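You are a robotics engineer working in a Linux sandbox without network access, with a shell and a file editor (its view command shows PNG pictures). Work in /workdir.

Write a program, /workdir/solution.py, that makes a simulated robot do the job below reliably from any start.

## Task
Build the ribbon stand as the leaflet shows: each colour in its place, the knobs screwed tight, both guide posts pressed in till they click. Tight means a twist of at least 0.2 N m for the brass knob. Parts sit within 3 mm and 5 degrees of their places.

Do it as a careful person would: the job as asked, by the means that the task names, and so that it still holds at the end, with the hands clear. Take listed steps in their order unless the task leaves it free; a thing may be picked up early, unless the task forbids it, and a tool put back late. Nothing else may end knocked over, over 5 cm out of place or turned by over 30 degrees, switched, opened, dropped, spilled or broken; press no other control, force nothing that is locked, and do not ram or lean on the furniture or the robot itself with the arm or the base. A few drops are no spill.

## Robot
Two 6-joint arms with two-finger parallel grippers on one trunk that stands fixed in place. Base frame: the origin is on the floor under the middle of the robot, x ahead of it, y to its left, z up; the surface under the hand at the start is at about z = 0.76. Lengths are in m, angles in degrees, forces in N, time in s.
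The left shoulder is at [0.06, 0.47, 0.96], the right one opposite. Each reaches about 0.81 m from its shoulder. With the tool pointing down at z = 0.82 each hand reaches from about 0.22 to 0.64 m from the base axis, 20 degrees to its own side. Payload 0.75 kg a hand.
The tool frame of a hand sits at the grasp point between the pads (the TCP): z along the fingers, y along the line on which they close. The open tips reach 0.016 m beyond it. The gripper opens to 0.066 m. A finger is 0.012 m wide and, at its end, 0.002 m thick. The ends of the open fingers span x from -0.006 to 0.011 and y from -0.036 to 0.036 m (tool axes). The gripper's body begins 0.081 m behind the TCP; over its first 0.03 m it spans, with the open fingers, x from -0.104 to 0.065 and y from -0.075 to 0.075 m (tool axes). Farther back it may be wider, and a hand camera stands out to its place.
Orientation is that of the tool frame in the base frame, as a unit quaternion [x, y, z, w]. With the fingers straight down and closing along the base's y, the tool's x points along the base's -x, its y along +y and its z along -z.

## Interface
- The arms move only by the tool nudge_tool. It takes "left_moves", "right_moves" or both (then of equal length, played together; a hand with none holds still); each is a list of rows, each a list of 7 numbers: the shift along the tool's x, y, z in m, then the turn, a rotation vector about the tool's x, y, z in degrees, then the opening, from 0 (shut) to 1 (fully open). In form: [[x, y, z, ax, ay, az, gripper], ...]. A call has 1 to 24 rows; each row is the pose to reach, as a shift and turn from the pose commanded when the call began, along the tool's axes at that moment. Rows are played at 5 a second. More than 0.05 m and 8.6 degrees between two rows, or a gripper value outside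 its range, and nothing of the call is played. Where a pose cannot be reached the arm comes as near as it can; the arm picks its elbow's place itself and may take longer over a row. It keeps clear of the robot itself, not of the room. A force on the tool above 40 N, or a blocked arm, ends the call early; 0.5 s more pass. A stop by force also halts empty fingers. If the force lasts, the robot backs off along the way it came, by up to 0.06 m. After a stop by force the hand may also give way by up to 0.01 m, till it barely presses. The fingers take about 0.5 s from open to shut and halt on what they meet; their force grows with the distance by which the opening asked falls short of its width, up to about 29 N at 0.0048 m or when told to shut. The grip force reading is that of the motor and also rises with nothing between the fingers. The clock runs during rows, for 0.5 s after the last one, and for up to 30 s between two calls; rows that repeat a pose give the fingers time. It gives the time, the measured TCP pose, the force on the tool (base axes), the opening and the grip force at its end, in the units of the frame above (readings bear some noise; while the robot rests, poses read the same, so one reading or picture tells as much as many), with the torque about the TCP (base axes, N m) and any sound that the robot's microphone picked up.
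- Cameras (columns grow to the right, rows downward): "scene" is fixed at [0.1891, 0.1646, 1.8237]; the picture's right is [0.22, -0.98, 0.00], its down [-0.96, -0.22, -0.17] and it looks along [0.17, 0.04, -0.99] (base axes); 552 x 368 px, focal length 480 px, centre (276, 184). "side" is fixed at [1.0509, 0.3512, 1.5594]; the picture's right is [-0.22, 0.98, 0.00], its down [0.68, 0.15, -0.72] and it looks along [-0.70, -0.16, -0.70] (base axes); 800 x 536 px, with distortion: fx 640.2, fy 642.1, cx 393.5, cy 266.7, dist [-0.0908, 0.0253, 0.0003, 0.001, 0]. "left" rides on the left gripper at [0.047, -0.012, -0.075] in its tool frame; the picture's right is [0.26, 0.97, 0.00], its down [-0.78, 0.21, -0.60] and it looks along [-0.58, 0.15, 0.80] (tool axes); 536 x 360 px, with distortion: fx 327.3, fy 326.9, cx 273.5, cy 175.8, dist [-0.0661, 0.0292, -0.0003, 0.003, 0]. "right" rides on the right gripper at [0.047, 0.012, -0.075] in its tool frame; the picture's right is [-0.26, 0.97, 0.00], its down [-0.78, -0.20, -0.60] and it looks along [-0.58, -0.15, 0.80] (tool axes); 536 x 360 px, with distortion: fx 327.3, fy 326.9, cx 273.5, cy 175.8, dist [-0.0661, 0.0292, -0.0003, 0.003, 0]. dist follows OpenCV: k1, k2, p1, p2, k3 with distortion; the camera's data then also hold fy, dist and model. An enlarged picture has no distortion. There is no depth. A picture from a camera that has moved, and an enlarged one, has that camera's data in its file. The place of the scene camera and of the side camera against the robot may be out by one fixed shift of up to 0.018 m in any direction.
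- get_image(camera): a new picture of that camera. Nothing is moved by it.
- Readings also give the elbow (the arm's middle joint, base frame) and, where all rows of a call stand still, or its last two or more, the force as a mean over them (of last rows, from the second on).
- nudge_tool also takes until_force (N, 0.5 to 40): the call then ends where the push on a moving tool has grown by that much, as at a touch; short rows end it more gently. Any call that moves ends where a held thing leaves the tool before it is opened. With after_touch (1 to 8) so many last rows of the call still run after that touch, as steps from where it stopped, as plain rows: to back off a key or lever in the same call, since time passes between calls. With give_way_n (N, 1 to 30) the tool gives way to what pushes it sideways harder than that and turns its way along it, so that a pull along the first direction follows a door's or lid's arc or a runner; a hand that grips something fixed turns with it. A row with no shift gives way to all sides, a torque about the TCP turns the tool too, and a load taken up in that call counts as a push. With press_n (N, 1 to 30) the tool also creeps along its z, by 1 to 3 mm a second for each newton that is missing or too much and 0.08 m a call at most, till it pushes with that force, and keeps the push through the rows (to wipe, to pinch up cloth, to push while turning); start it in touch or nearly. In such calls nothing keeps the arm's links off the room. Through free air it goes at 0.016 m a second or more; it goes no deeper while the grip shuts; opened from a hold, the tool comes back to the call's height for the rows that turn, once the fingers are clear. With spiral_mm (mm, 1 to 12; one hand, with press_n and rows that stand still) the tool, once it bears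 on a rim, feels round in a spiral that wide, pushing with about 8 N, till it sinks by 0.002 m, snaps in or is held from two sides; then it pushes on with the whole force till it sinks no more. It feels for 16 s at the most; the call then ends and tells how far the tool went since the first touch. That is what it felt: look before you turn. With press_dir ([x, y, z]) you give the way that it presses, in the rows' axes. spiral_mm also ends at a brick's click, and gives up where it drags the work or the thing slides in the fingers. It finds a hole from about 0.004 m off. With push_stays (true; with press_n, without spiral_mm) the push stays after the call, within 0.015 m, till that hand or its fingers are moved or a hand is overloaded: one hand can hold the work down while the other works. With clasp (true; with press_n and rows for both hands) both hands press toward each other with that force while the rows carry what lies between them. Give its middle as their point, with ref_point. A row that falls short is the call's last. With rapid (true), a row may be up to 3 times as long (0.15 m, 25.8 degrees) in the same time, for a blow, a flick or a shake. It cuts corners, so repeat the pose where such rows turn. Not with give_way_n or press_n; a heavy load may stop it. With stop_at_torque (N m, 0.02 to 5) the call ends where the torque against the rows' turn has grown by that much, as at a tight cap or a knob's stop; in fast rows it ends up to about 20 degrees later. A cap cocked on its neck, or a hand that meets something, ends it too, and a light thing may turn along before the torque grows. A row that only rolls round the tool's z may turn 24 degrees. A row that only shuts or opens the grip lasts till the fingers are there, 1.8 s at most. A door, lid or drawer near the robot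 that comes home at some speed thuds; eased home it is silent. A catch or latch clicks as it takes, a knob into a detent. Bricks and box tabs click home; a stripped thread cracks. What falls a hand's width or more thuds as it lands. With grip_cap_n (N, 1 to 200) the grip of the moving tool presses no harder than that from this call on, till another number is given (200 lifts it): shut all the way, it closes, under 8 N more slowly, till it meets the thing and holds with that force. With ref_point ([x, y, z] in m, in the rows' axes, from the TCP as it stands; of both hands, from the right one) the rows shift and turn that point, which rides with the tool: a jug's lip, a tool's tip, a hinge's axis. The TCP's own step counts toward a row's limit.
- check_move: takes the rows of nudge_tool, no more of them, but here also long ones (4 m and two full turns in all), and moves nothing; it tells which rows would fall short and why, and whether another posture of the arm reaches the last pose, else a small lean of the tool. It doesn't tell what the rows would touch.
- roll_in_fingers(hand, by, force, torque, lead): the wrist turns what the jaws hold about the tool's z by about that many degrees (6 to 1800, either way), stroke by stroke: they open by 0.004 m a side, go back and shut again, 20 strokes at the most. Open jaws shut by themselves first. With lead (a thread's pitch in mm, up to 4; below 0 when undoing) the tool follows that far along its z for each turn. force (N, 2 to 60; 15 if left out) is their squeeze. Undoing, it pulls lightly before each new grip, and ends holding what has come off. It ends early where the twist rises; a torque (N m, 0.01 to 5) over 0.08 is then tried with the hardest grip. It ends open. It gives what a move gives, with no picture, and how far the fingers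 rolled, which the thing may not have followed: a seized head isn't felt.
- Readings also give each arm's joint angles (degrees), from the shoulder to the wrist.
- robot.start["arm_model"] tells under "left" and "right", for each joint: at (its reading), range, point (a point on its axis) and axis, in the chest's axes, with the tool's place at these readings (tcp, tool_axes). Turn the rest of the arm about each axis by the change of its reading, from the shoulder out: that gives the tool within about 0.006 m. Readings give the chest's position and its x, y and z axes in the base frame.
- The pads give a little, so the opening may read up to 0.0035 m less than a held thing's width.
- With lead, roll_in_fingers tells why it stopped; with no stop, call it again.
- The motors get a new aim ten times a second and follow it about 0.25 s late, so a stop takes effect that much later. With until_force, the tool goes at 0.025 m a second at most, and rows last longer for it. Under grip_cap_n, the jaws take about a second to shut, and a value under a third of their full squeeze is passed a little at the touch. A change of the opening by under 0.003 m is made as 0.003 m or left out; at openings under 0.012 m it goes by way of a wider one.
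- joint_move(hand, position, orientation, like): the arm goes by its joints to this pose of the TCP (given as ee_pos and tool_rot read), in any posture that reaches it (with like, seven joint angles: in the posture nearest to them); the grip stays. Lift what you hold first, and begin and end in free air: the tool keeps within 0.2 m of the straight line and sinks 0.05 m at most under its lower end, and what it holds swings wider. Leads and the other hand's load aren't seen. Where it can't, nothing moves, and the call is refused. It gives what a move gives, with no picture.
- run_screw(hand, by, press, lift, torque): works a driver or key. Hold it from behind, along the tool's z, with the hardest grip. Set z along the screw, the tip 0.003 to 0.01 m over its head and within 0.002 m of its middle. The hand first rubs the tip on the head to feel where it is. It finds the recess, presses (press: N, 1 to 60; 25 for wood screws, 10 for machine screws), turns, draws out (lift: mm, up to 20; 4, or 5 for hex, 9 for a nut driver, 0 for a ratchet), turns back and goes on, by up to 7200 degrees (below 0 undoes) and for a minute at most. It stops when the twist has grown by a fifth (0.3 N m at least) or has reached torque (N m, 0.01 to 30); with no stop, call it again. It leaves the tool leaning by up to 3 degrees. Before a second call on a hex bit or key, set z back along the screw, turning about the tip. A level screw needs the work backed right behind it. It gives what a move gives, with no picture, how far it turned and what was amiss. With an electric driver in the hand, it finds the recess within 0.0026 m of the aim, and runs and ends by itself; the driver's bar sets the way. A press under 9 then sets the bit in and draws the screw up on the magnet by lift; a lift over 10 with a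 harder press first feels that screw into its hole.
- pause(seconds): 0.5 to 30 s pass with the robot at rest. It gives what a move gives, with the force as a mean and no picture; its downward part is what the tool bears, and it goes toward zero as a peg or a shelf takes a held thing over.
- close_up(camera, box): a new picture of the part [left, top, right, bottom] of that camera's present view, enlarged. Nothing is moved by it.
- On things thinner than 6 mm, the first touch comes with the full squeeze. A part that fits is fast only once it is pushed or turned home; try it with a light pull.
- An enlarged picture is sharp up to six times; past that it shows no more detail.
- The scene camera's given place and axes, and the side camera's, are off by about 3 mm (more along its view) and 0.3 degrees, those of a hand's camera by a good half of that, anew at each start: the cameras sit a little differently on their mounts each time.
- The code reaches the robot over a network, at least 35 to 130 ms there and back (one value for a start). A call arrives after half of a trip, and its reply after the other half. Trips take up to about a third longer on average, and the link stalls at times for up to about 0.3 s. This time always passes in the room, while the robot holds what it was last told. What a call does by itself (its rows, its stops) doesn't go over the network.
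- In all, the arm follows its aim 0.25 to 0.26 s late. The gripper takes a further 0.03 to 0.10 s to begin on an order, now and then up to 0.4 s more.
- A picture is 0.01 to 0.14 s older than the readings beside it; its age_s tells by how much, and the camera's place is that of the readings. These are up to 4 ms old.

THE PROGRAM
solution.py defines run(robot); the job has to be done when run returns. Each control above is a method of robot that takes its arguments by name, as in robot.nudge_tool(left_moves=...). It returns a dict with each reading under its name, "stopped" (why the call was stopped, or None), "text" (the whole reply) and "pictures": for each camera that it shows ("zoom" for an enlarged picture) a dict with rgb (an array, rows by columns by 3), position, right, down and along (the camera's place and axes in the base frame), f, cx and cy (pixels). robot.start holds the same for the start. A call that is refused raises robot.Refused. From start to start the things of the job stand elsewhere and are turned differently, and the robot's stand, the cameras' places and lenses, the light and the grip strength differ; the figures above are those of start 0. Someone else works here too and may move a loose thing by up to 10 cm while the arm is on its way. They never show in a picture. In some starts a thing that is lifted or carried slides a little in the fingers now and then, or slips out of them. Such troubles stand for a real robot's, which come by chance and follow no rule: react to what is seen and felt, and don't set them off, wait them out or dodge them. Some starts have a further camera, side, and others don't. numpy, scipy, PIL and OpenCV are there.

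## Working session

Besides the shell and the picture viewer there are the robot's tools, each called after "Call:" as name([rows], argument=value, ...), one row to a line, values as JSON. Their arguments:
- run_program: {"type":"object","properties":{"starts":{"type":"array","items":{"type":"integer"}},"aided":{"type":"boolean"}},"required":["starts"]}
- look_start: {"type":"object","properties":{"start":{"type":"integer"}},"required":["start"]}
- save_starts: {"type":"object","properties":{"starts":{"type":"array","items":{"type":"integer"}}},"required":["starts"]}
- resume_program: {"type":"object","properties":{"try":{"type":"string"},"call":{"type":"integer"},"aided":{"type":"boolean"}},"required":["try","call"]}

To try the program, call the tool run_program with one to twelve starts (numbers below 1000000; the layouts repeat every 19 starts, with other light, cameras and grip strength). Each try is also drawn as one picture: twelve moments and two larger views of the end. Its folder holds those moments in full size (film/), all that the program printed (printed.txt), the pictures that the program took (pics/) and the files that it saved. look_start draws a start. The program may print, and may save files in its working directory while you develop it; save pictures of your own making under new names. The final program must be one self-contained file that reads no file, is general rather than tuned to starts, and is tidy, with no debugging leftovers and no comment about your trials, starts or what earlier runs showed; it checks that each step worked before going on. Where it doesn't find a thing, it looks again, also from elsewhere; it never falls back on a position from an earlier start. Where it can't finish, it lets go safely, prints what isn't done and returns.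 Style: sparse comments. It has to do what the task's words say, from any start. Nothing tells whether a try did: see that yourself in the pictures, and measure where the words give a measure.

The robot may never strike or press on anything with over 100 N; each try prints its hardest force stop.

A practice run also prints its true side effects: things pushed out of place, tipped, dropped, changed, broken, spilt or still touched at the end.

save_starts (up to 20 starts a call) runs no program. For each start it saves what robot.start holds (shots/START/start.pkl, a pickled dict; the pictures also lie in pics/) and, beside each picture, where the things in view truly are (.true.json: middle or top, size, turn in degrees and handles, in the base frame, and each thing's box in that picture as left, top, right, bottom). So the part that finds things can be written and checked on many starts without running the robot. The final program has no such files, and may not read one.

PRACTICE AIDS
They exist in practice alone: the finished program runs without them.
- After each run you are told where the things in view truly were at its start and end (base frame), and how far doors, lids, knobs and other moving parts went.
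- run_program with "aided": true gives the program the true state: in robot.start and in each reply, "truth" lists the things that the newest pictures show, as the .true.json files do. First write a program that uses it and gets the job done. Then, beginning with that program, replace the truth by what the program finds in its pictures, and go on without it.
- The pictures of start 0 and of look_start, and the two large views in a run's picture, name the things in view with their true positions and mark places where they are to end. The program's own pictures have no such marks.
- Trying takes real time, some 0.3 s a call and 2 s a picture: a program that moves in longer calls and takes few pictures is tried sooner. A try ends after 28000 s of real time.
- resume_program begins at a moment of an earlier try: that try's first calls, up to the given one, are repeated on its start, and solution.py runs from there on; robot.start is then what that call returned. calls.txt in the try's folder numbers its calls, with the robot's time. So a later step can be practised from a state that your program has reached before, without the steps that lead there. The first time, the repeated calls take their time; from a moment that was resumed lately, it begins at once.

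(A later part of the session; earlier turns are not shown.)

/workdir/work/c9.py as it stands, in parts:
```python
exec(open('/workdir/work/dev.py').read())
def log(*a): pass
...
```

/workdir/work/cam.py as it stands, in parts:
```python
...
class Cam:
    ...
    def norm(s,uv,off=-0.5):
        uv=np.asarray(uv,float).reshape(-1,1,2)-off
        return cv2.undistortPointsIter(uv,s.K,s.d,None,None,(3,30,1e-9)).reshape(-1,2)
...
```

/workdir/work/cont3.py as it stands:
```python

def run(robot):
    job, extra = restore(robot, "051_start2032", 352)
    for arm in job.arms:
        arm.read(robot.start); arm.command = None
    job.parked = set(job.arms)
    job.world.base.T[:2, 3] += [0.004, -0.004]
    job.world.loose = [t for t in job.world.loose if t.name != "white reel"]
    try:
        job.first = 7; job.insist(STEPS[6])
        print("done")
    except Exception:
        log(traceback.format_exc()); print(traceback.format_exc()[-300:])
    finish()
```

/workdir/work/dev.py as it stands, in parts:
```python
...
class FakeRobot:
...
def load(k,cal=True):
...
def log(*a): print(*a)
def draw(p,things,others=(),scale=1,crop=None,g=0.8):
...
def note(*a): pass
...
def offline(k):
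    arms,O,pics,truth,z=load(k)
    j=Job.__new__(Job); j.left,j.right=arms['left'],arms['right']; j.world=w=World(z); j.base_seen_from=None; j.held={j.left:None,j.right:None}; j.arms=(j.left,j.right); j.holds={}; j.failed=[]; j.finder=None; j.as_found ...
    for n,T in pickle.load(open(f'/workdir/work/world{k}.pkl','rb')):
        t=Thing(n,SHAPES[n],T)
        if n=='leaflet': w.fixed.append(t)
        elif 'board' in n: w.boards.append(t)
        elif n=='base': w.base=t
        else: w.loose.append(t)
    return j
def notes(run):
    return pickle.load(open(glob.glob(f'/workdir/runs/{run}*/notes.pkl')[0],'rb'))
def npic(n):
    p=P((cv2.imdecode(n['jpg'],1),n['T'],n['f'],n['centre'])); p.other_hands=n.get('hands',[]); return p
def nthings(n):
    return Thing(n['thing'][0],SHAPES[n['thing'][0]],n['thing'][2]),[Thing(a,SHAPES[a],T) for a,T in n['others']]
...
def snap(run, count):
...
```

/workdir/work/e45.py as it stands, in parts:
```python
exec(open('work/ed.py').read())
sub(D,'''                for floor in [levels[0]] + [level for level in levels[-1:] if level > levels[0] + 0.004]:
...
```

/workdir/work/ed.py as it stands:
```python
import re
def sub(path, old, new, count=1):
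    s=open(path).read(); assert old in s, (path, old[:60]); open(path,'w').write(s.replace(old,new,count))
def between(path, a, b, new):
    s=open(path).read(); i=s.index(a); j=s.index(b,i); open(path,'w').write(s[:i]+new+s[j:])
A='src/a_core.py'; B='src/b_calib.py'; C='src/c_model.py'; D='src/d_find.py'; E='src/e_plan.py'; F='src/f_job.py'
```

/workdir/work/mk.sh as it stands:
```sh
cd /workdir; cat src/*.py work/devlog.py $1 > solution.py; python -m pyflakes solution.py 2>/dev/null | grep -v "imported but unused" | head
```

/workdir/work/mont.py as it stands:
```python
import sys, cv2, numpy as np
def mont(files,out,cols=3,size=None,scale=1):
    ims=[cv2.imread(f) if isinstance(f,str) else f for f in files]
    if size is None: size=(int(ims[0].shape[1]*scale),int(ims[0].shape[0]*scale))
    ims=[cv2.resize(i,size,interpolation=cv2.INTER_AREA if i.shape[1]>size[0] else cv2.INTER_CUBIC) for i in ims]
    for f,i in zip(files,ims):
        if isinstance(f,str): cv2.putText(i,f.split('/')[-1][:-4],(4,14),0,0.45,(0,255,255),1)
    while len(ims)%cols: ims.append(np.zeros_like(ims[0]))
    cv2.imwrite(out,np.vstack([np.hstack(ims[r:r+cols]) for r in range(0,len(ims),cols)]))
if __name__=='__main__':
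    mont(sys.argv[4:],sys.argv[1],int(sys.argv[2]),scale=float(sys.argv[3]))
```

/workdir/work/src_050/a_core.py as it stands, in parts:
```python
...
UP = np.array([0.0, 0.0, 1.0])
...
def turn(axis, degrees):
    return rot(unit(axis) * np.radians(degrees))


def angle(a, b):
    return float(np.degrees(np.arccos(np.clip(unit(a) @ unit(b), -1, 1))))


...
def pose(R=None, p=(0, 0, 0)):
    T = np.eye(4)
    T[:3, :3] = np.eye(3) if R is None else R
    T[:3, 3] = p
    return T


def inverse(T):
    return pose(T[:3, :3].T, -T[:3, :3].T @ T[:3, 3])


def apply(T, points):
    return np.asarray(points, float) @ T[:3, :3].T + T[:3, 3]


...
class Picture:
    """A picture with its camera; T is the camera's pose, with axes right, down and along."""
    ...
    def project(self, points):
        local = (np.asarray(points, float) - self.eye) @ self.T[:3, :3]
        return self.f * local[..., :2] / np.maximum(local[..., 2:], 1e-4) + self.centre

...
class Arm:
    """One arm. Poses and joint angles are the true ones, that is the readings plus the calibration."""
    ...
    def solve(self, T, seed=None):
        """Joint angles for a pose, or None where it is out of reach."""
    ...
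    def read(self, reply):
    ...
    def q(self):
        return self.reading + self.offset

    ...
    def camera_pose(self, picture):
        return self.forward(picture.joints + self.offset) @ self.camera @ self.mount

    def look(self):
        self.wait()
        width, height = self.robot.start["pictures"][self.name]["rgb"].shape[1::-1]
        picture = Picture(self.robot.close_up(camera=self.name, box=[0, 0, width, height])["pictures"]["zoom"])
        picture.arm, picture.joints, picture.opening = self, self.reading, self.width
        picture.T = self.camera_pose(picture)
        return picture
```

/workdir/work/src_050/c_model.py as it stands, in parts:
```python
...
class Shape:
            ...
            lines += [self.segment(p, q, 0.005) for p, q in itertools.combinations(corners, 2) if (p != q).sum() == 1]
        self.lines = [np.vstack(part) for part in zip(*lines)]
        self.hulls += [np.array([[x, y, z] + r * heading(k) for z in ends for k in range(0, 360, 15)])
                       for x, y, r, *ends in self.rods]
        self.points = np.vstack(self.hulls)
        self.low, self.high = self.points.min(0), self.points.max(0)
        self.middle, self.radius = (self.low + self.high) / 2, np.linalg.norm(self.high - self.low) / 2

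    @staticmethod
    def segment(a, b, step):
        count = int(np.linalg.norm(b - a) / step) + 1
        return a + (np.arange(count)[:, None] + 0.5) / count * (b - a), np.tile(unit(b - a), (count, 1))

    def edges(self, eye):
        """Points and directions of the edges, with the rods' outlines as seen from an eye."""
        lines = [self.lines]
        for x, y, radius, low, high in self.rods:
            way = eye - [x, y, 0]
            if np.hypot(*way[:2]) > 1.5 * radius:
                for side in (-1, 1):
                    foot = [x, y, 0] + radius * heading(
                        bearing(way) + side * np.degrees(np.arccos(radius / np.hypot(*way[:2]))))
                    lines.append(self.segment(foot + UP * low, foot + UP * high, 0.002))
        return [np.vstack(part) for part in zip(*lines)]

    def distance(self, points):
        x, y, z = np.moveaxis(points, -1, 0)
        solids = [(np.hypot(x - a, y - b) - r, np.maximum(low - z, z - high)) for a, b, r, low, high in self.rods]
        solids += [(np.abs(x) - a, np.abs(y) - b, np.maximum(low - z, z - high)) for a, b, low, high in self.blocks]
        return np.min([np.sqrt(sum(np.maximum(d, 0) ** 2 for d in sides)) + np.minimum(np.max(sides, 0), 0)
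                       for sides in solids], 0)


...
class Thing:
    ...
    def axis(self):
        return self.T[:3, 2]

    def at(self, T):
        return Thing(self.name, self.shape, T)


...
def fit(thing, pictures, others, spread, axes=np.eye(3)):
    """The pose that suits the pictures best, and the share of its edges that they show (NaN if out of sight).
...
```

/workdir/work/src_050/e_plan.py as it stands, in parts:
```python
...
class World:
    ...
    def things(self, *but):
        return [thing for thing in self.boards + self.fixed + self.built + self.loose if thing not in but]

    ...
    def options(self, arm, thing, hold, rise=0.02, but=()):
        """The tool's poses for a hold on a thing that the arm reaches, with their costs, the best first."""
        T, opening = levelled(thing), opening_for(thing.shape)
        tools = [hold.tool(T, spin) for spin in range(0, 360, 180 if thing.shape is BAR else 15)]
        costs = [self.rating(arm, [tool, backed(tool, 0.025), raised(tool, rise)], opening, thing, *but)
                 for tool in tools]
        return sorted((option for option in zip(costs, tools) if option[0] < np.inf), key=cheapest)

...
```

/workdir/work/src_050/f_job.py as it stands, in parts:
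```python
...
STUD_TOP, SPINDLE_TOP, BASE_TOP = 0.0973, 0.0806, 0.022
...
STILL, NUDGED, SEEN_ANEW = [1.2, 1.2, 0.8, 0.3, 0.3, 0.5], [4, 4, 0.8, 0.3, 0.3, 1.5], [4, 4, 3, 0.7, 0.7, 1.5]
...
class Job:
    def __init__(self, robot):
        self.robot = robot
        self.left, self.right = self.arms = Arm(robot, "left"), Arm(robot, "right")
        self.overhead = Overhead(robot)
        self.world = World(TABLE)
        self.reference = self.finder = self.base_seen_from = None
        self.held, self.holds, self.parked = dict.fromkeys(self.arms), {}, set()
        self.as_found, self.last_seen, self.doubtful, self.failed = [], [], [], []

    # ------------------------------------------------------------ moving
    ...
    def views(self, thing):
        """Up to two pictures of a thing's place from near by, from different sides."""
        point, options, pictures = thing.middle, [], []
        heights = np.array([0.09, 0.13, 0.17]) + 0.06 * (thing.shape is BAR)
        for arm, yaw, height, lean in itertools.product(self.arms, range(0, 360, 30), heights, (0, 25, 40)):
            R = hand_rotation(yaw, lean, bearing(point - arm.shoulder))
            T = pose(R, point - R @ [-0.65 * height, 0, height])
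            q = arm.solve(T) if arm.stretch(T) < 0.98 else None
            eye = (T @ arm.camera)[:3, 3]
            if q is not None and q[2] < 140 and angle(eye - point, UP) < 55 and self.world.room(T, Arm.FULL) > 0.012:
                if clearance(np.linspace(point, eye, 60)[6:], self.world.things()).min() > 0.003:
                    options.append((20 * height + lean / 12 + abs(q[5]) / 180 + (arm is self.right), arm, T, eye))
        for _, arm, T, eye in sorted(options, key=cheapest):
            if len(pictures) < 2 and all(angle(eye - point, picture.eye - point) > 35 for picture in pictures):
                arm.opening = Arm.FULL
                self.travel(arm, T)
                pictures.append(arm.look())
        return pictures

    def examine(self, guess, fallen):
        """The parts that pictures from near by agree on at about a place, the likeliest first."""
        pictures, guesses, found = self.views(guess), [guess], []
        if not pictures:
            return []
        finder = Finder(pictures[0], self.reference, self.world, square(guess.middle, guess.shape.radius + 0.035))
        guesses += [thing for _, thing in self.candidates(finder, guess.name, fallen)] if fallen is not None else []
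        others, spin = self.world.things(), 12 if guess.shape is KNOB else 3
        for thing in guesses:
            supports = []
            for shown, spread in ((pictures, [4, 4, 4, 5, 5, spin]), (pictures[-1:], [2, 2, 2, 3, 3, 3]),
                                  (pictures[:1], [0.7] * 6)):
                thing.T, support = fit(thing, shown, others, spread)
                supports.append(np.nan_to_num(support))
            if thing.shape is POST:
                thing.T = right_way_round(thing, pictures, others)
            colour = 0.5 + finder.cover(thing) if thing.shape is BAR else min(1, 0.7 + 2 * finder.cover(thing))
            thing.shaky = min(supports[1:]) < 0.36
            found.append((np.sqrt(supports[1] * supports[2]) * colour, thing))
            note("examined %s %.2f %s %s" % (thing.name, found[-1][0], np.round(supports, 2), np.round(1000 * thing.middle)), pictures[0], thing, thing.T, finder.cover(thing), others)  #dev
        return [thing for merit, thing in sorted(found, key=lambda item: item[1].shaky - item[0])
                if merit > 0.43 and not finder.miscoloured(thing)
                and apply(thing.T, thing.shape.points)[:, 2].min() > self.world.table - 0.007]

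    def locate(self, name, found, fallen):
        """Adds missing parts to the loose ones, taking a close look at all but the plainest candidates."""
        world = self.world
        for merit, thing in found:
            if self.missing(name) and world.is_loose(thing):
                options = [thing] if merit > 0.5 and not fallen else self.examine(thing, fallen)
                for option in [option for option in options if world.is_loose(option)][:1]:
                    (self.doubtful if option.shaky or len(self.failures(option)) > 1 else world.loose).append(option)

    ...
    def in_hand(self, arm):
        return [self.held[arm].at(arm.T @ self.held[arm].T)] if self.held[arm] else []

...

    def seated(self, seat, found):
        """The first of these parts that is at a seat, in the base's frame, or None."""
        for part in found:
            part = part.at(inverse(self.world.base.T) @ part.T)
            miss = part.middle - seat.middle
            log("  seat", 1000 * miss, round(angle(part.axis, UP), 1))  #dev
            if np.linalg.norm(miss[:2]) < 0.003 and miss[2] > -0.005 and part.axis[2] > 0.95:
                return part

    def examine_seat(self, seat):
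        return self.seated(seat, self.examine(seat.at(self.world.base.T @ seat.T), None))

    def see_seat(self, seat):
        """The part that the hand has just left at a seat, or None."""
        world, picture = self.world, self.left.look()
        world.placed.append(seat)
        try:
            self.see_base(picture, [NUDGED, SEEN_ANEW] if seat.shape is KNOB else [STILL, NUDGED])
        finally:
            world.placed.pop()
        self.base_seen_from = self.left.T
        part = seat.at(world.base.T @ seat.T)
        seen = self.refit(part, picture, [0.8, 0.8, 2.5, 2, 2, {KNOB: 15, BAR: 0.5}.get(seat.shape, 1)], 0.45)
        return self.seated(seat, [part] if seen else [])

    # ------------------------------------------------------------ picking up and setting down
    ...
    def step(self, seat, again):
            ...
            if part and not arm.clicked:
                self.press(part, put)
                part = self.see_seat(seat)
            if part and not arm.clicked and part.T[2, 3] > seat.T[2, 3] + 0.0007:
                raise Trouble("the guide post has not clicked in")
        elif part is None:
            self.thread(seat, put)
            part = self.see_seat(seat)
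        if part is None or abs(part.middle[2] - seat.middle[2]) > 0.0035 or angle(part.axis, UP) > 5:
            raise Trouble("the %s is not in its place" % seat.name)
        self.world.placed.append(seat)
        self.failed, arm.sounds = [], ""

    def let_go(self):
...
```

```bash
cd /workdir; python - <<'E'
exec(open('work/ed.py').read())
sub(F,'''        self.as_found, self.last_seen, self.doubtful, self.failed = [], [], [], []
''','''        self.as_found, self.last_seen, self.doubtful, self.failed, self.eyes = [], [], [], [], []
''')
sub(F,'''        """Up to two pictures of a thing's place from near by, from different sides."""''',
'''        """Up to two pictures of a thing's place from near by, from different sides, and new ones if it can."""''')
sub(F,'''                    options.append((20 * height + lean / 12 + abs(q[5]) / 180 + (arm is self.right), arm, T, eye))
''','''                    cost = 20 * height + lean / 12 + abs(q[5]) / 180 + (arm is self.right)
                    options.append((cost + sum(np.linalg.norm(eye - old) < 0.01 for old in self.eyes), arm, T, eye))
''')
sub(F,'''                pictures.append(arm.look())
        return pictures
''','''                pictures.append(arm.look())
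                self.eyes.append(eye)
        return pictures
''')
sub(F,'''    def examine(self, guess, fallen):
        """The parts that pictures from near by agree on at about a place, the likeliest first."""
        pictures, guesses, found = self.views(guess), [guess], []
''','''    def examine(self, guess, pictures, fallen=None):
        """The parts that pictures from near by agree on at about a place, the likeliest first."""
        guesses, found = [guess], []
''')
sub(F,'''else self.examine(thing, fallen)
''','''else self.examine(thing, self.views(thing), fallen)
''')
sub(F,'''    def seated(self, seat, found):
        """The first of these parts that is at a seat, in the base's frame, or None."""
        for part in found:
            part = part.at(inverse(self.world.base.T) @ part.T)
            miss = part.middle - seat.middle
            log("  seat", 1000 * miss, round(angle(part.axis, UP), 1))  #dev
            if np.linalg.norm(miss[:2]) < 0.003 and miss[2] > -0.005 and part.axis[2] > 0.95:
                return part

    def examine_seat(self, seat):
        return self.seated(seat, self.examine(seat.at(self.world.base.T @ seat.T), None))
''','''    @staticmethod
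    def seated(seat, part, base):
        """A part in the base's frame if it is at a seat, else None."""
        part = part.at(inverse(base) @ part.T)
        miss = part.middle - seat.middle
        log("  seat", 1000 * miss, round(angle(part.axis, UP), 1))  #dev
        return part if np.linalg.norm(miss[:2]) < 0.003 and miss[2] > -0.005 and part.axis[2] > 0.95 else None

    def examine_seat(self, seat):
        """The part that is at a seat, or None; the base is measured in the same picture, so that errors cancel."""
        base = self.world.base
        guess = seat.at(base.T @ seat.T)
        pictures = self.views(guess)
        for part in self.examine(guess, pictures)[:1]:
            T, support = fit(base, pictures[:1], self.world.things(base) + [part], SEEN_ANEW)
            note("base with part", pictures[0], base, T, support, self.world.things(base) + [part])  #dev
            return self.seated(seat, part, T if support > 0.4 else base.T) or self.seated(seat, part, base.T)
''')
sub(F,'''        return self.seated(seat, [part] if seen else [])
''','''        return self.seated(seat, part, world.base.T) if seen else None
''')
sub(F,'''> 0.0035 or angle(part.axis, UP) > 5:''','''> 0.0045 or angle(part.axis, UP) > 5:''')
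sub(F,'''        self.failed, arm.sounds = [], ""
''','''        self.failed, self.eyes, arm.sounds = [], [], ""
''')
sub('work/cont3.py','job.parked = set','job.eyes = []; job.parked = set')
sub('work/dev.py','j.doubtful=[]','j.doubtful=[]; j.eyes=[]')
E
grep -n "examine(" src/*.py; sh work/mk.sh work/cont3.py; ls runs/050_start123457/pics | grep scene.png | tr '\n' ' '; ls runs/050_start123457/pics | grep png | awk -F_ '$1>=560 && $1<=1400' | sed 's/_zoom.png//' | sort -n | tr '\n' ' '
```

```text
src/f_job.py:155:    def examine(self, guess, pictures, fallen=None):
src/f_job.py:184:                options = [thing] if merit > 0.5 and not fallen else self.examine(thing, self.views(thing), fallen)
src/f_job.py:271:        for part in self.examine(guess, pictures)[:1]:
000_scene.png 009_scene.png 1047_scene.png 757_scene.png 921_scene.png 560 568 571 579 670 676 679 691 694 702 708 711 721 724 732 757_scene.png 758 759 760 761 762 763 764 765 766 767 768 769 770 771 775 778 781 787 790 793 797 803 806 809 812 822 826 835 839 842 853 857 864 867 870 881 884 891 921_scene.png 922 923 924 925 926 927 928 929 930 931 932 933 934 935 939 942 945 951 954 957 960 967 970 973 976 986 990 999 1002 1005 1014 1017 1024 1047_scene.png 1048 1049 1050 1051 1052 1053 1054 1055 1056 1057 1058 1059 1060 1061 1065 1068 1071 1077 1080 1083 1086 1093 1096 1100 1103 1114 1118 1126 1130 1133 1145 1148 1154 1246 1253 1256 1265 1269 1280 1286 1289 1298 1301 
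```

Call:
resume_program(try="050_start2032", call=364)

```text
start 2032: the program ran to its end; ended at 624 s after 26 calls; force stops 0; side effects: none; picture: runs/053_start2032/film.png
truly, at the start (base frame, m): ribbon stand base middle [0.418, 0.205, 0.808], turned 162.0 degrees; spacer ring middle [0.346, 0.534, 0.773], turned -116.0 degrees; wide red reel middle [0.313, 0.622, 0.782], turned 45.0 degrees; narrow white reel middle [0.498, 0.033, 0.775], turned -107.0 degrees; spacer ring middle [0.298, 0.707, 0.765], turned -148.0 degrees; wide yellow reel middle [0.344, 0.461, 0.782], turned 2.0 degrees; narrow purple reel middle [0.32, -0.006, 0.776], turned -90.0 degrees; spacer ring middle [0.385, 0.392, 0.773], turned 112.0 degrees; wide green reel middle [0.412, 0.717, 0.774], turned 165.0 degrees; narrow blue reel middle [0.4, -0.006, 0.776], turned -90.0 degrees; top bar middle [0.452, 0.517, 0.781], turned -92.0 degrees; brass knob middle [0.344, -0.094, 0.778], turned 56.0 degrees; brass knob middle [0.302, -0.151, 0.778], turned -133.0 degrees; brass knob middle [0.48, -0.084, 0.778], turned -90.0 degrees; guide post middle [0.475, -0.176, 0.773], turned -147.0 degrees; guide post middle [0.377, -0.192, 0.768], turned 124.0 degrees
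truly, at the end (base frame, m): ribbon stand base middle [0.419, 0.204, 0.808], turned 161.0 degrees; wide red reel middle [0.491, 0.161, 0.807], turned 46.0 degrees; narrow white reel middle [0.492, 0.16, 0.83], turned -34.0 degrees; wide yellow reel middle [0.413, 0.187, 0.807], turned 31.0 degrees; narrow purple reel middle [0.32, -0.006, 0.776], turned -90.0 degrees; wide green reel middle [0.335, 0.213, 0.807], turned 149.0 degrees; narrow blue reel middle [0.4, -0.006, 0.776], turned -90.0 degrees; top bar middle [0.452, 0.517, 0.781], turned -92.0 degrees; brass knob middle [0.344, -0.094, 0.778], turned 56.0 degrees; brass knob middle [0.302, -0.151, 0.778], turned -133.0 degrees; brass knob middle [0.48, -0.084, 0.778], turned -90.0 degrees; guide post middle [0.475, -0.176, 0.773], turned -147.0 degrees; guide post middle [0.377, -0.192, 0.768], turned 124.0 degrees; ribbon stand leaflet middle [0.692, 0.138, 0.893], turned -86.0 degrees; narrow reel board middle [0.4, -0.07, 0.77], turned -90.0 degrees; front wall middle [0.86, 0.28, 0.78], turned to 51.5 degrees (shut 90.0, open 0.0)
truly, parts that move: near lid corner tab turns from 90 (shut) to 0 (open) degrees: 0 at the start, 0 to 0 on the way, 0 at the end; front wall turns from 90 (shut) to 0 (open) degrees: 13 at the start, 13 to 51.5 on the way, 51.5 at the end
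done
```

```bash
cd /workdir; cut -c1-160 runs/053_start2032/log.txt | head -14; python - <<'E'
import cv2,numpy as np
ims=[]
for k in (724,732,775,857,864,870,881,884,891,1014,1017,1024):
    im=cv2.imread(f'runs/050_start123457/pics/{k}_zoom.png'); im=cv2.resize(im[0:240,110:440],(440,320),interpolation=cv2.INTER_CUBIC); cv2.putText(im,str(k),(4,14),0,0.5,(0,255,255),1); ims.append(im)
cv2.imwrite('work/a.png',np.vstack([np.hstack(ims[i:i+4]) for i in (0,4,8)]))
E
```

```text
  #0 survey
  #1 fit base 0.79 [ 2.7  0.4 -1.8] [-0.1 -0.1  0.2] 
STEP white reel True
  SNAP 368 step 599.9 cpu 4
  #2 fit base 0.60 [ 0.5  0.4 -0.4] [ 0.6 -0.1  0.2] 
  #3 examined white reel 0.64 [0.52 0.64 0.65] [491. 166. 830.] 0.68 [0. 0. 0.] [0. 0. 0.] 
  #4 base with part 0.59 [-0.2  0.3  0.1] [-0.1 -0.1 -0.1] 
  seat [1.18 0.68 3.81] 0.9
CPU 5.122751528
```

View /workdir/work/a.png

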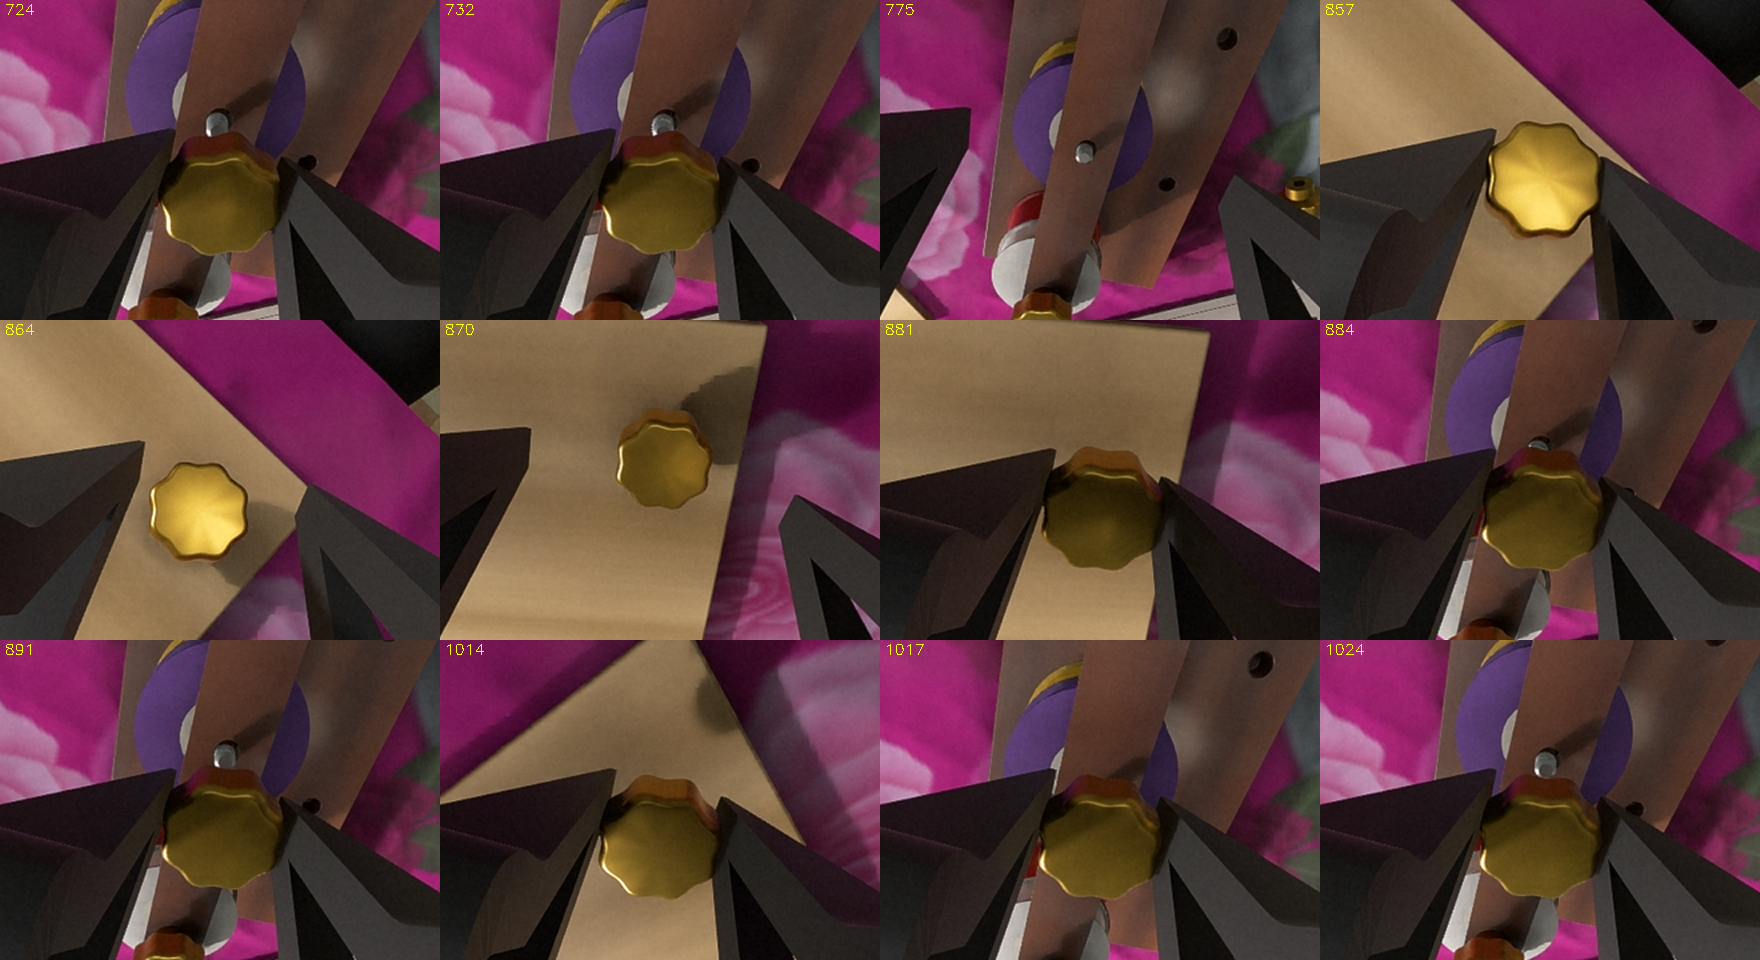

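```bash
cd /workdir; grep -n "SNAP\|STEP knob\|entered\|held knob\|fit base" runs/051_start123457/log.txt | awk '/STEP knob/{f=1} f' | head -32 | cut -c1-150; cat > work/replay.py <<'E'
exec(open('/workdir/work/dev.py').read())
def picture_of(run,k,job,start,width):
    arm=job.left
    d=json.load(open(f'/workdir/runs/{run}/pics/{k:03d}_zoom.json')); d['rgb']=cv2.imread(f'/workdir/runs/{run}/pics/{k:03d}_zoom.png')[:,:,::-1]
    p=Picture(d)
    a0=Arm(FakeRobot(start),'left'); mount=inverse(a0.given)@Picture(start['pictures']['left']).given
    tcp=p.given@inverse(mount)
    off,sh=arm.offset,arm.shift; arm.offset,arm.shift=np.zeros(6),np.zeros(3)
    q=arm.solve(tcp); arm.offset,arm.shift=off,sh
    p.arm,p.joints,p.opening=arm,q,width; p.T=arm.camera_pose(p); arm.reading=q; arm.width=width
    return p
E
```

```text
262:STEP knob False
263:  SNAP 470 step 742.2 cpu 53
275:  #95 held knob 0.75 [ 0.3 -0.6 -2.4] [-0.1 -0.2 -0.4] G [ 0.2 -0.7 18.2] [ 0.01  0.   -1.  ] w 26.2
277:  #96 held knob 0.86 [1.  0.4 1.4] [-0.  -1.6 -1.1] G [ 0.8 -0.3 19.6] [ 0.04  0.   -1.  ] w 26.2
289:  #100 held knob 0.84 [0.  0.3 0.8] [-1.1  7.2  0.3] G [ 1.9  0.5 21.1] [-0.12 -0.02 -0.99] w 26.6
290:  SNAP 521 fetched 829.0 cpu 56
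291:  #101 held knob 0.77 [ 0.2 -0.1  0.5] [-0.1  0.2 -3. ] G [ 2.1  0.4 21.6] [-0.12 -0.01 -0.99] w 26.4
292:  #102 fit base 0.76 [ 0.3  0.7 -0.5] [ 0.  -0.1 -0.1] 
295:  entered 0.0 [-0.48  0.42  6.75]
296:  #103 held knob 0.78 [ 0.2 -0.1  0.1] [-0.1 -0.3 -1.8] G [ 2.3  0.3 21.7] [-0.12 -0.01 -0.99] w 26.2
297:  #104 fit base 0.86 [ 0.2  0.3 -0.2] [0.  0.1 0. ] 
300:  entered 0.2 [-0.25  1.04  6.94]
361:  #105 fit base 0.83 [ 1.4 -0.   0.1] [-0.  -0.1  0.9] 
364:STEP knob False
365:  SNAP 638 step 1053.1 cpu 57
375:  #110 held knob 0.78 [ 0.2 -0.2 -0.2] [0.1 0.1 0.3] G [ 0.  -0.1 18.7] [ 0.   -0.01 -1.  ] w 26.4
376:  #111 held knob 0.76 [-0.2  0.1  0.2] [ 0.1  0.6 -0.4] G [-0.1 -0.  18.9] [-0.01 -0.01 -1.  ] w 26.4
387:  #115 held knob 0.74 [-0.6  0.2  0.6] [ 0.   0.6 -1.1] G [-2.2  0.  19.8] [-0.01  0.02 -1.  ] w 26.4
388:  SNAP 688 fetched 1140.8 cpu 60
389:  #116 held knob 0.70 [-0.1 -0.   0. ] [-0.   0.4  1.3] G [-2.3 -0.  19.9] [-0.02  0.02 -1.  ] w 26.4
390:  #117 fit base 0.83 [ 0.2 -0.1  0.1] [-0.  -0.1  0.1] 
393:  entered -0.2 [0.32 0.53 6.45]
395:  #118 held knob 0.81 [ 0.5  0.1 -0.5] [-0.4  1.9 -0.2] G [-1.4  0.1 19.4] [-0.05  0.01 -1.  ] w 26.4
396:  #119 fit base 0.74 [-1.2  0.7  0.2] [0.1 0.1 0.1] 
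399:  entered -0.0 [ 0.73 -0.16  6.68]
455:  #120 fit base 0.77 [-0.7  1.3  0.3] [0.  0.1 0.4] 
458:STEP knob False
459:  SNAP 796 step 1357.6 cpu 61
469:  #125 held knob 0.79 [ 0.6 -0.3 -1.8] [-0.  -0.2  0.2] G [-0.  -0.4 18.1] [ 0.03  0.01 -1.  ] w 26.4
471:  #126 held knob 0.81 [ 1.1  0.2 -2.2] [-0.1 -1.5 -0.7] G [ 0.8 -0.1 15.9] [ 0.06  0.01 -1.  ] w 26.4
482:  #130 held knob 0.78 [-0.1  0.6  1.3] [ 0.1  0.6 -0.6] G [-0.9  0.6 20.4] [-0.   -0.01 -1.  ] w 26.2
483:  SNAP 849 fetched 1447.2 cpu 65
```

```bash
cd /workdir; OMP_NUM_THREADS=1 python - <<'E'
exec(open('work/replay.py').read())
job=snap('051_start123457',688); start=job.robot.start; arm=job.left; w=job.world
G0=pose(np.diag([-1.,1,-1]),[0,0,0.0198])
ims=[]
for k in (724,732,884,891,1017,1024,1148,1154):
    p=picture_of('050_start123457',k,job,start,0.0263)
    job.held[arm].T=G0.copy()
    held,=job.in_hand(arm)
    best=None
    for spin in (0,15,30):
        T,s=fit(held.at(held.T@pose(turn(UP,spin))),[p],[],[2.5,1,2,1.5,4,10],arm.T[:3,:3])
        if best is None or s>best[1]: best=(T,s)
    job.held[arm].T=inverse(arm.T)@best[0]; held,=job.in_hand(arm)
    T,s=fit(w.base,[p],w.things(w.base)+[held],[4,4,1.5,0.3,0.3,1.5]); w.base.T=T
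    T,s=fit(w.base,[p],w.things(w.base)+[held],STILL); w.base.T=T
    print(k,'knob',round(best[1],2),1000*job.held[arm].T[:3,3],job.held[arm].T[:3,2],'base',round(s,2),1000*T[:3,3],T[:3,2],'foot vs stud (tool)',1000*(held.T[:3,3]-apply(T,[0,0.018,STUD_TOP]))@arm.T[:3,:3])
    im=draw(p,[w.base,held],w.things(w.base),scale=4)
    c=(4*p.project(apply(T,[0,0.018,STUD_TOP]))).astype(int); x,y=c[0]-220,max(c[1]-120,0)
    im=im[y:y+520,x:x+440].copy(); cv2.putText(im,str(k),(4,14),0,0.5,(0,255,255),1); ims.append(im)
cv2.imwrite('work/a.png',np.vstack([np.hstack(ims[i:i+4]) for i in (0,4)]))
E
```

```text
724 knob 0.75 [-0.    0.25 20.58] [-0.05  0.01 -1.  ] base 0.78 [396.49 230.92 760.42] [-0. -0.  1.] foot vs stud (tool) [ -3.42   1.61 -12.19]
732 knob 0.7 [ 0.06  0.38 20.39] [-0.03  0.01 -1.  ] base 0.78 [394.12 232.94 760.25] [-0. -0.  1.] foot vs stud (tool) [ -3.71   0.1  -11.82]
884 knob 0.75 [ 0.77  0.23 20.97] [-0.03 -0.   -1.  ] base 0.76 [393.99 232.87 760.38] [-0. -0.  1.] foot vs stud (tool) [ -0.51   0.88 -12.24]
891 knob 0.76 [ 1.01  0.06 21.22] [-0.03  0.   -1.  ] base 0.72 [390.82 235.44 760.05] [-0.   -0.01  1.  ] foot vs stud (tool) [ -4.04  -0.3  -15.77]
1017 knob 0.74 [-0.68  0.12 19.44] [-0.02 -0.   -1.  ] base 0.87 [390.15 235.24 761.32] [ 0.   -0.01  1.  ] foot vs stud (tool) [ 4.86  1.23 -9.44]
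1024 knob 0.74 [-0.39  0.23 19.35] [-0.02 -0.   -1.  ] base 0.8 [387.06 236.02 761.73] [ 0. -0.  1.] foot vs stud (tool) [ -4.32  -0.45 -14.13]
1148 knob 0.78 [ 0.8   0.16 20.53] [-0.03  0.01 -1.  ] base 0.88 [387.39 235.68 761.62] [ 0.01 -0.01  1.  ] foot vs stud (tool) [  0.4   -1.18 -10.63]
1154 knob 0.84 [ 0.8   0.14 20.68] [-0.02  0.01 -1.  ] base 0.74 [385.91 237.44 761.91] [ 0. -0.  1.] foot vs stud (tool) [ -5.33   0.03 -15.48]
```

View /workdir/work/a.png

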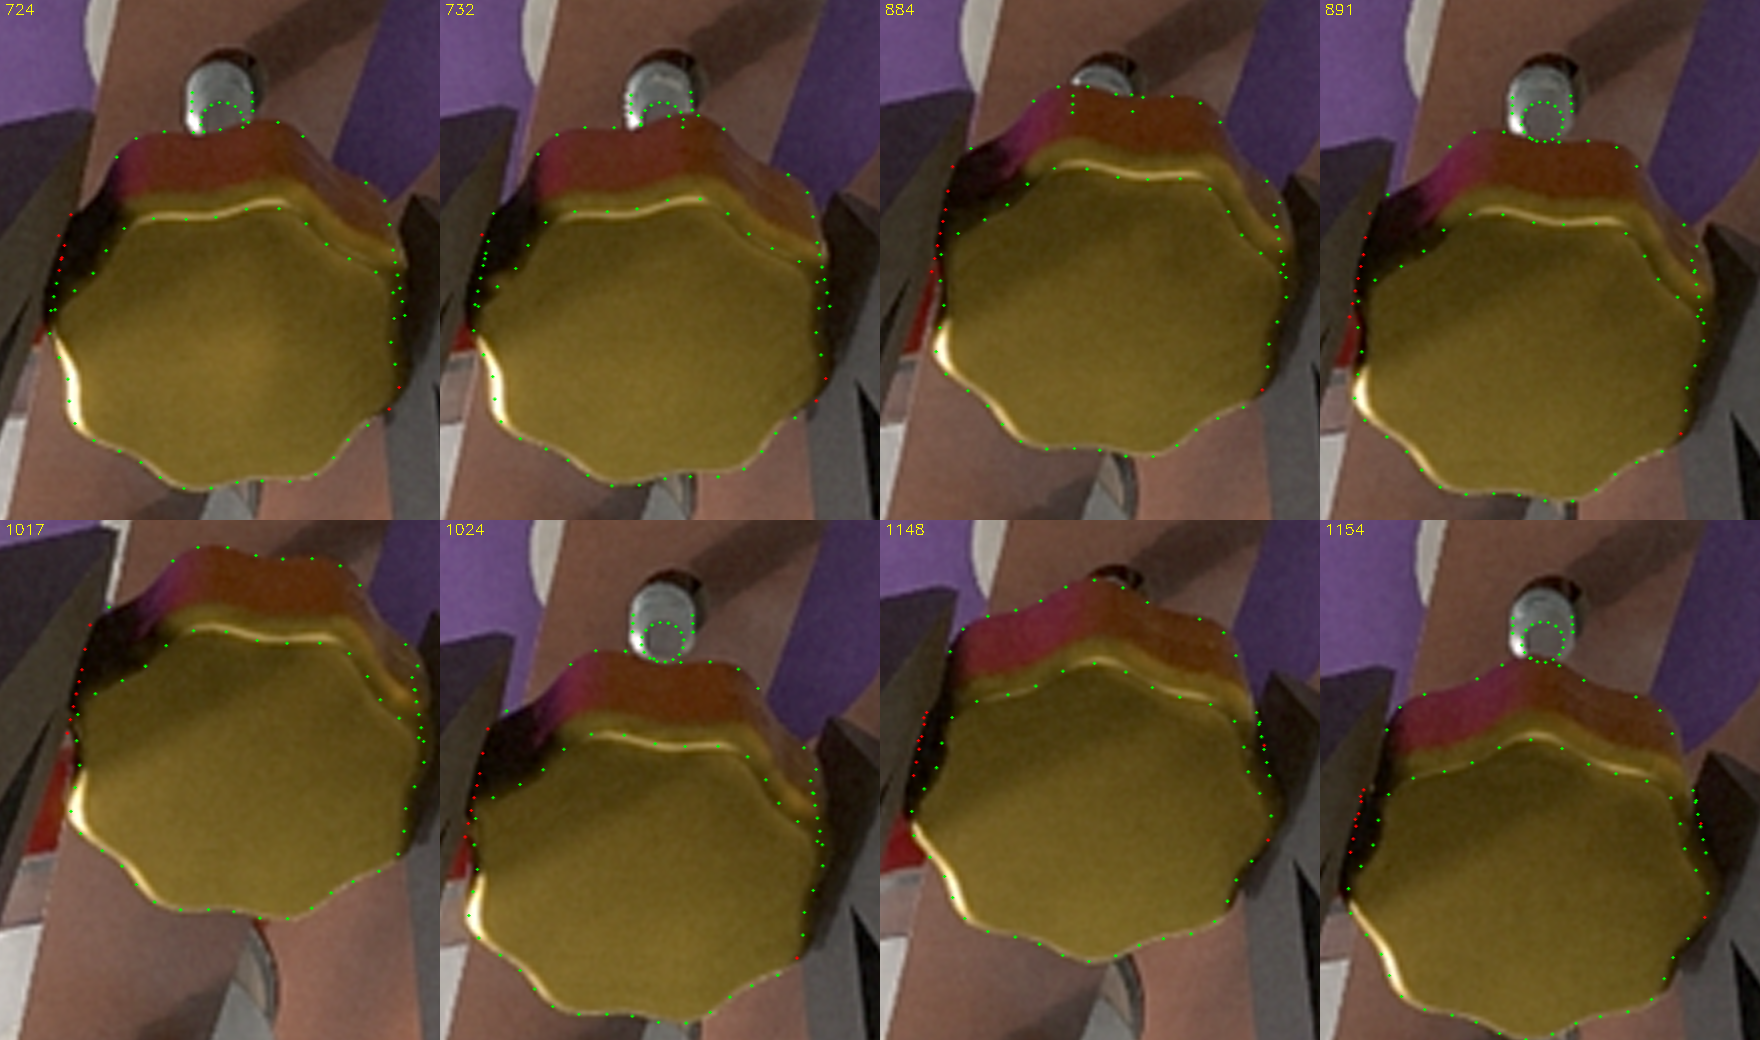

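```bash
cd /workdir; cat > work/basefit.py <<'E'
exec(open('/workdir/work/dev.py').read())
out=[]
for d in sys.argv[1:]:
    run=os.path.basename(d); N=notes(run)
    for i,n in enumerate(N):
        if n['what']!='fit base' or not n['hands']: continue
        p=npic(n); t,o=nthings(n); t.T=n['thing'][1]
        A,a=fit(t,[p],o,STILL); B,b=fit(t,[p],o,NUDGED)
        move=lambda T: 1000*(t.at(T).middle-t.middle)@t.T[:3,:3]
        out.append((run,i,N[i-1]['what'],a,b,move(A),move(B),move(n['thing'][2])))
pickle.dump(out,open('/workdir/work/basefit_%s.pkl'%os.path.basename(sys.argv[1])[:3],'wb'))
E
export OMP_NUM_THREADS=1; time (python work/basefit.py runs/048_* & python work/basefit.py runs/049_* ; wait)
python - <<'E'
import pickle,numpy as np
np.set_printoptions(precision=1,suppress=True)
R=pickle.load(open('/workdir/work/basefit_048.pkl','rb'))+pickle.load(open('/workdir/work/basefit_049.pkl','rb'))
print(len(R))
for r in R:
    d=np.linalg.norm((r[5]-r[6])[:2])
    if d>1.0: print(r[0],r[1],r[2][:18].ljust(18),'%.2f %.2f'%(r[3],r[4]),r[5],r[6],'used',r[7])
E
```

```text
976
048_start1995 242 fit base           0.63 0.67 [-0.4  0.2 -0.1] [-0.5  1.4 -0. ] used [-0.3  0.5 -0.1]
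048_start1998 111 fit base           0.74 0.75 [-0.3 -1.  -0.2] [-1.9 -0.9 -0.2] used [-1.8 -0.9 -0.2]
048_start1999 145 fit base           0.81 0.83 [-0.3  0.4 -0. ] [-1.4  0.5 -0.1] used [-1.   0.4 -0. ]
048_start2003 80 held blue reel     0.59 0.63 [ 0.9 -0.1 -0.1] [-1.  -0.6 -1.7] used [ 0.9 -0.1 -0.1]
048_start2007 72 fit base           0.54 0.68 [ 1.3 -0.3  1.3] [4.4 1.  0.5] used [ 1.4 -0.3  1.4]
048_start2008 141 fit base           0.62 0.68 [ 0.  -0.8 -0. ] [ 1.9 -0.8  0. ] used [ 1.8 -0.8  0.1]
048_start2008 201 held guide post    nan nan [-0.1 -0.2  0.1] [ 1.3 -0.2  0. ] used [-0.1 -0.2  0.1]
048_start2010 114 held knob          0.55 0.71 [-0.1 -1.1  0.9] [ 3.2 -2.  -0.6] used [-0.1 -1.1  0.8]
048_start2010 116 held knob          0.61 0.66 [-0.2  0.5  0.2] [4.1 0.2 0.2] used [-0.2  0.4  0.1]
048_start2011 120 fit base           0.58 0.66 [0.  0.4 0.2] [-1.7  0.4  0.1] used [-1.1  0.5  0.1]
048_start2012 163 held white reel    0.58 0.56 [ 0.1 -0.2  0. ] [-1.8 -0.4  0.1] used [ 0.1 -0.1  0.1]
048_start2012 209 held knob          0.48 0.60 [ 0.6 -2.4  0.7] [ 0.6 -3.4 -0.2] used [-0.  -2.4  0.9]
048_start2012 248 held knob          0.49 0.68 [ 0.3 -1.3  0.9] [ 2.4 -2.2  0. ] used [ 0.3 -1.3  0.9]
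048_start2012 272 held knob          0.28 0.64 [ 0.3 -1.6 -0.4] [ 4.1 -2.6 -0.3] used [ 0.7 -1.8  0.7]
048_start2013 102 held knob          0.76 0.82 [0.1 0.1 0.1] [2.7 0.1 0.1] used [-0.5  0.2  0.1]
049_start2017 146 held knob          0.60 0.64 [ 0.  -0.2 -0.6] [1.3 0.7 0.6] used [-0.  -0.2 -0.5]
049_start2017 154 held knob          0.59 0.66 [ 1.7 -0.1 -0.4] [ 2.6 -0.4  0. ] used [ 1.1 -0.1 -0.4]
049_start2017 194 held knob          0.44 0.56 [ 0.4 -1.1 -0.2] [ 2.5 -1.  -0.1] used [ 0.4 -1.1 -0.2]
049_start2017 200 held knob          0.45 0.56 [ 0.6 -1.1 -0.3] [ 3.3 -0.9  0.3] used [ 0.6 -1.  -0.2]
049_start2017 202 held knob          0.48 0.50 [-0.  -0.1 -0. ] [1.5 0.  0.2] used [-0.1  0.1 -0.1]
049_start2017 224 held knob          0.53 0.59 [ 1.2 -1.4 -0.4] [ 3.  -1.1 -0. ] used [ 1.2 -1.4 -0.3]
049_start2017 228 held knob          0.57 0.66 [ 0.2 -0.   0. ] [1.4 0.3 0.2] used [ 0.2 -0.  -0. ]
049_start2021 113 fit base           0.13 0.77 [-0.1 -0.3  0. ] [-5.2  4.4 -0.1] used [-5.2  4.4 -0.1]
049_start2026 54 fit base           0.64 0.62 [-0.5 -0.1 -0.4] [-1.1  1.1 -0.3] used [-0.5 -0.1 -0.4]
049_start2026 79 held blue reel     nan nan [ 0.1 -0.1 -0. ] [-1.4 -0.1 -0.1] used [ 0.2 -0.1 -0. ]
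049_start2026 126 fit base           nan nan [0.5 0.1 0. ] [-1.2  0.   0. ] used [ 0.4  0.3 -0.1]
049_start2028 101 held knob          0.83 0.83 [-0.1 -0.3 -0.2] [ 1.6 -0.3 -0.3] used [ 1.1 -0.4 -0.3]
049_start2029 96 held knob          0.77 0.75 [ 0.5 -0.   0.2] [-1.2 -0.2  0.1] used [0.4 0.  0.2]
real	1m51.892s
user	3m15.543s
sys	0m2.277s
```

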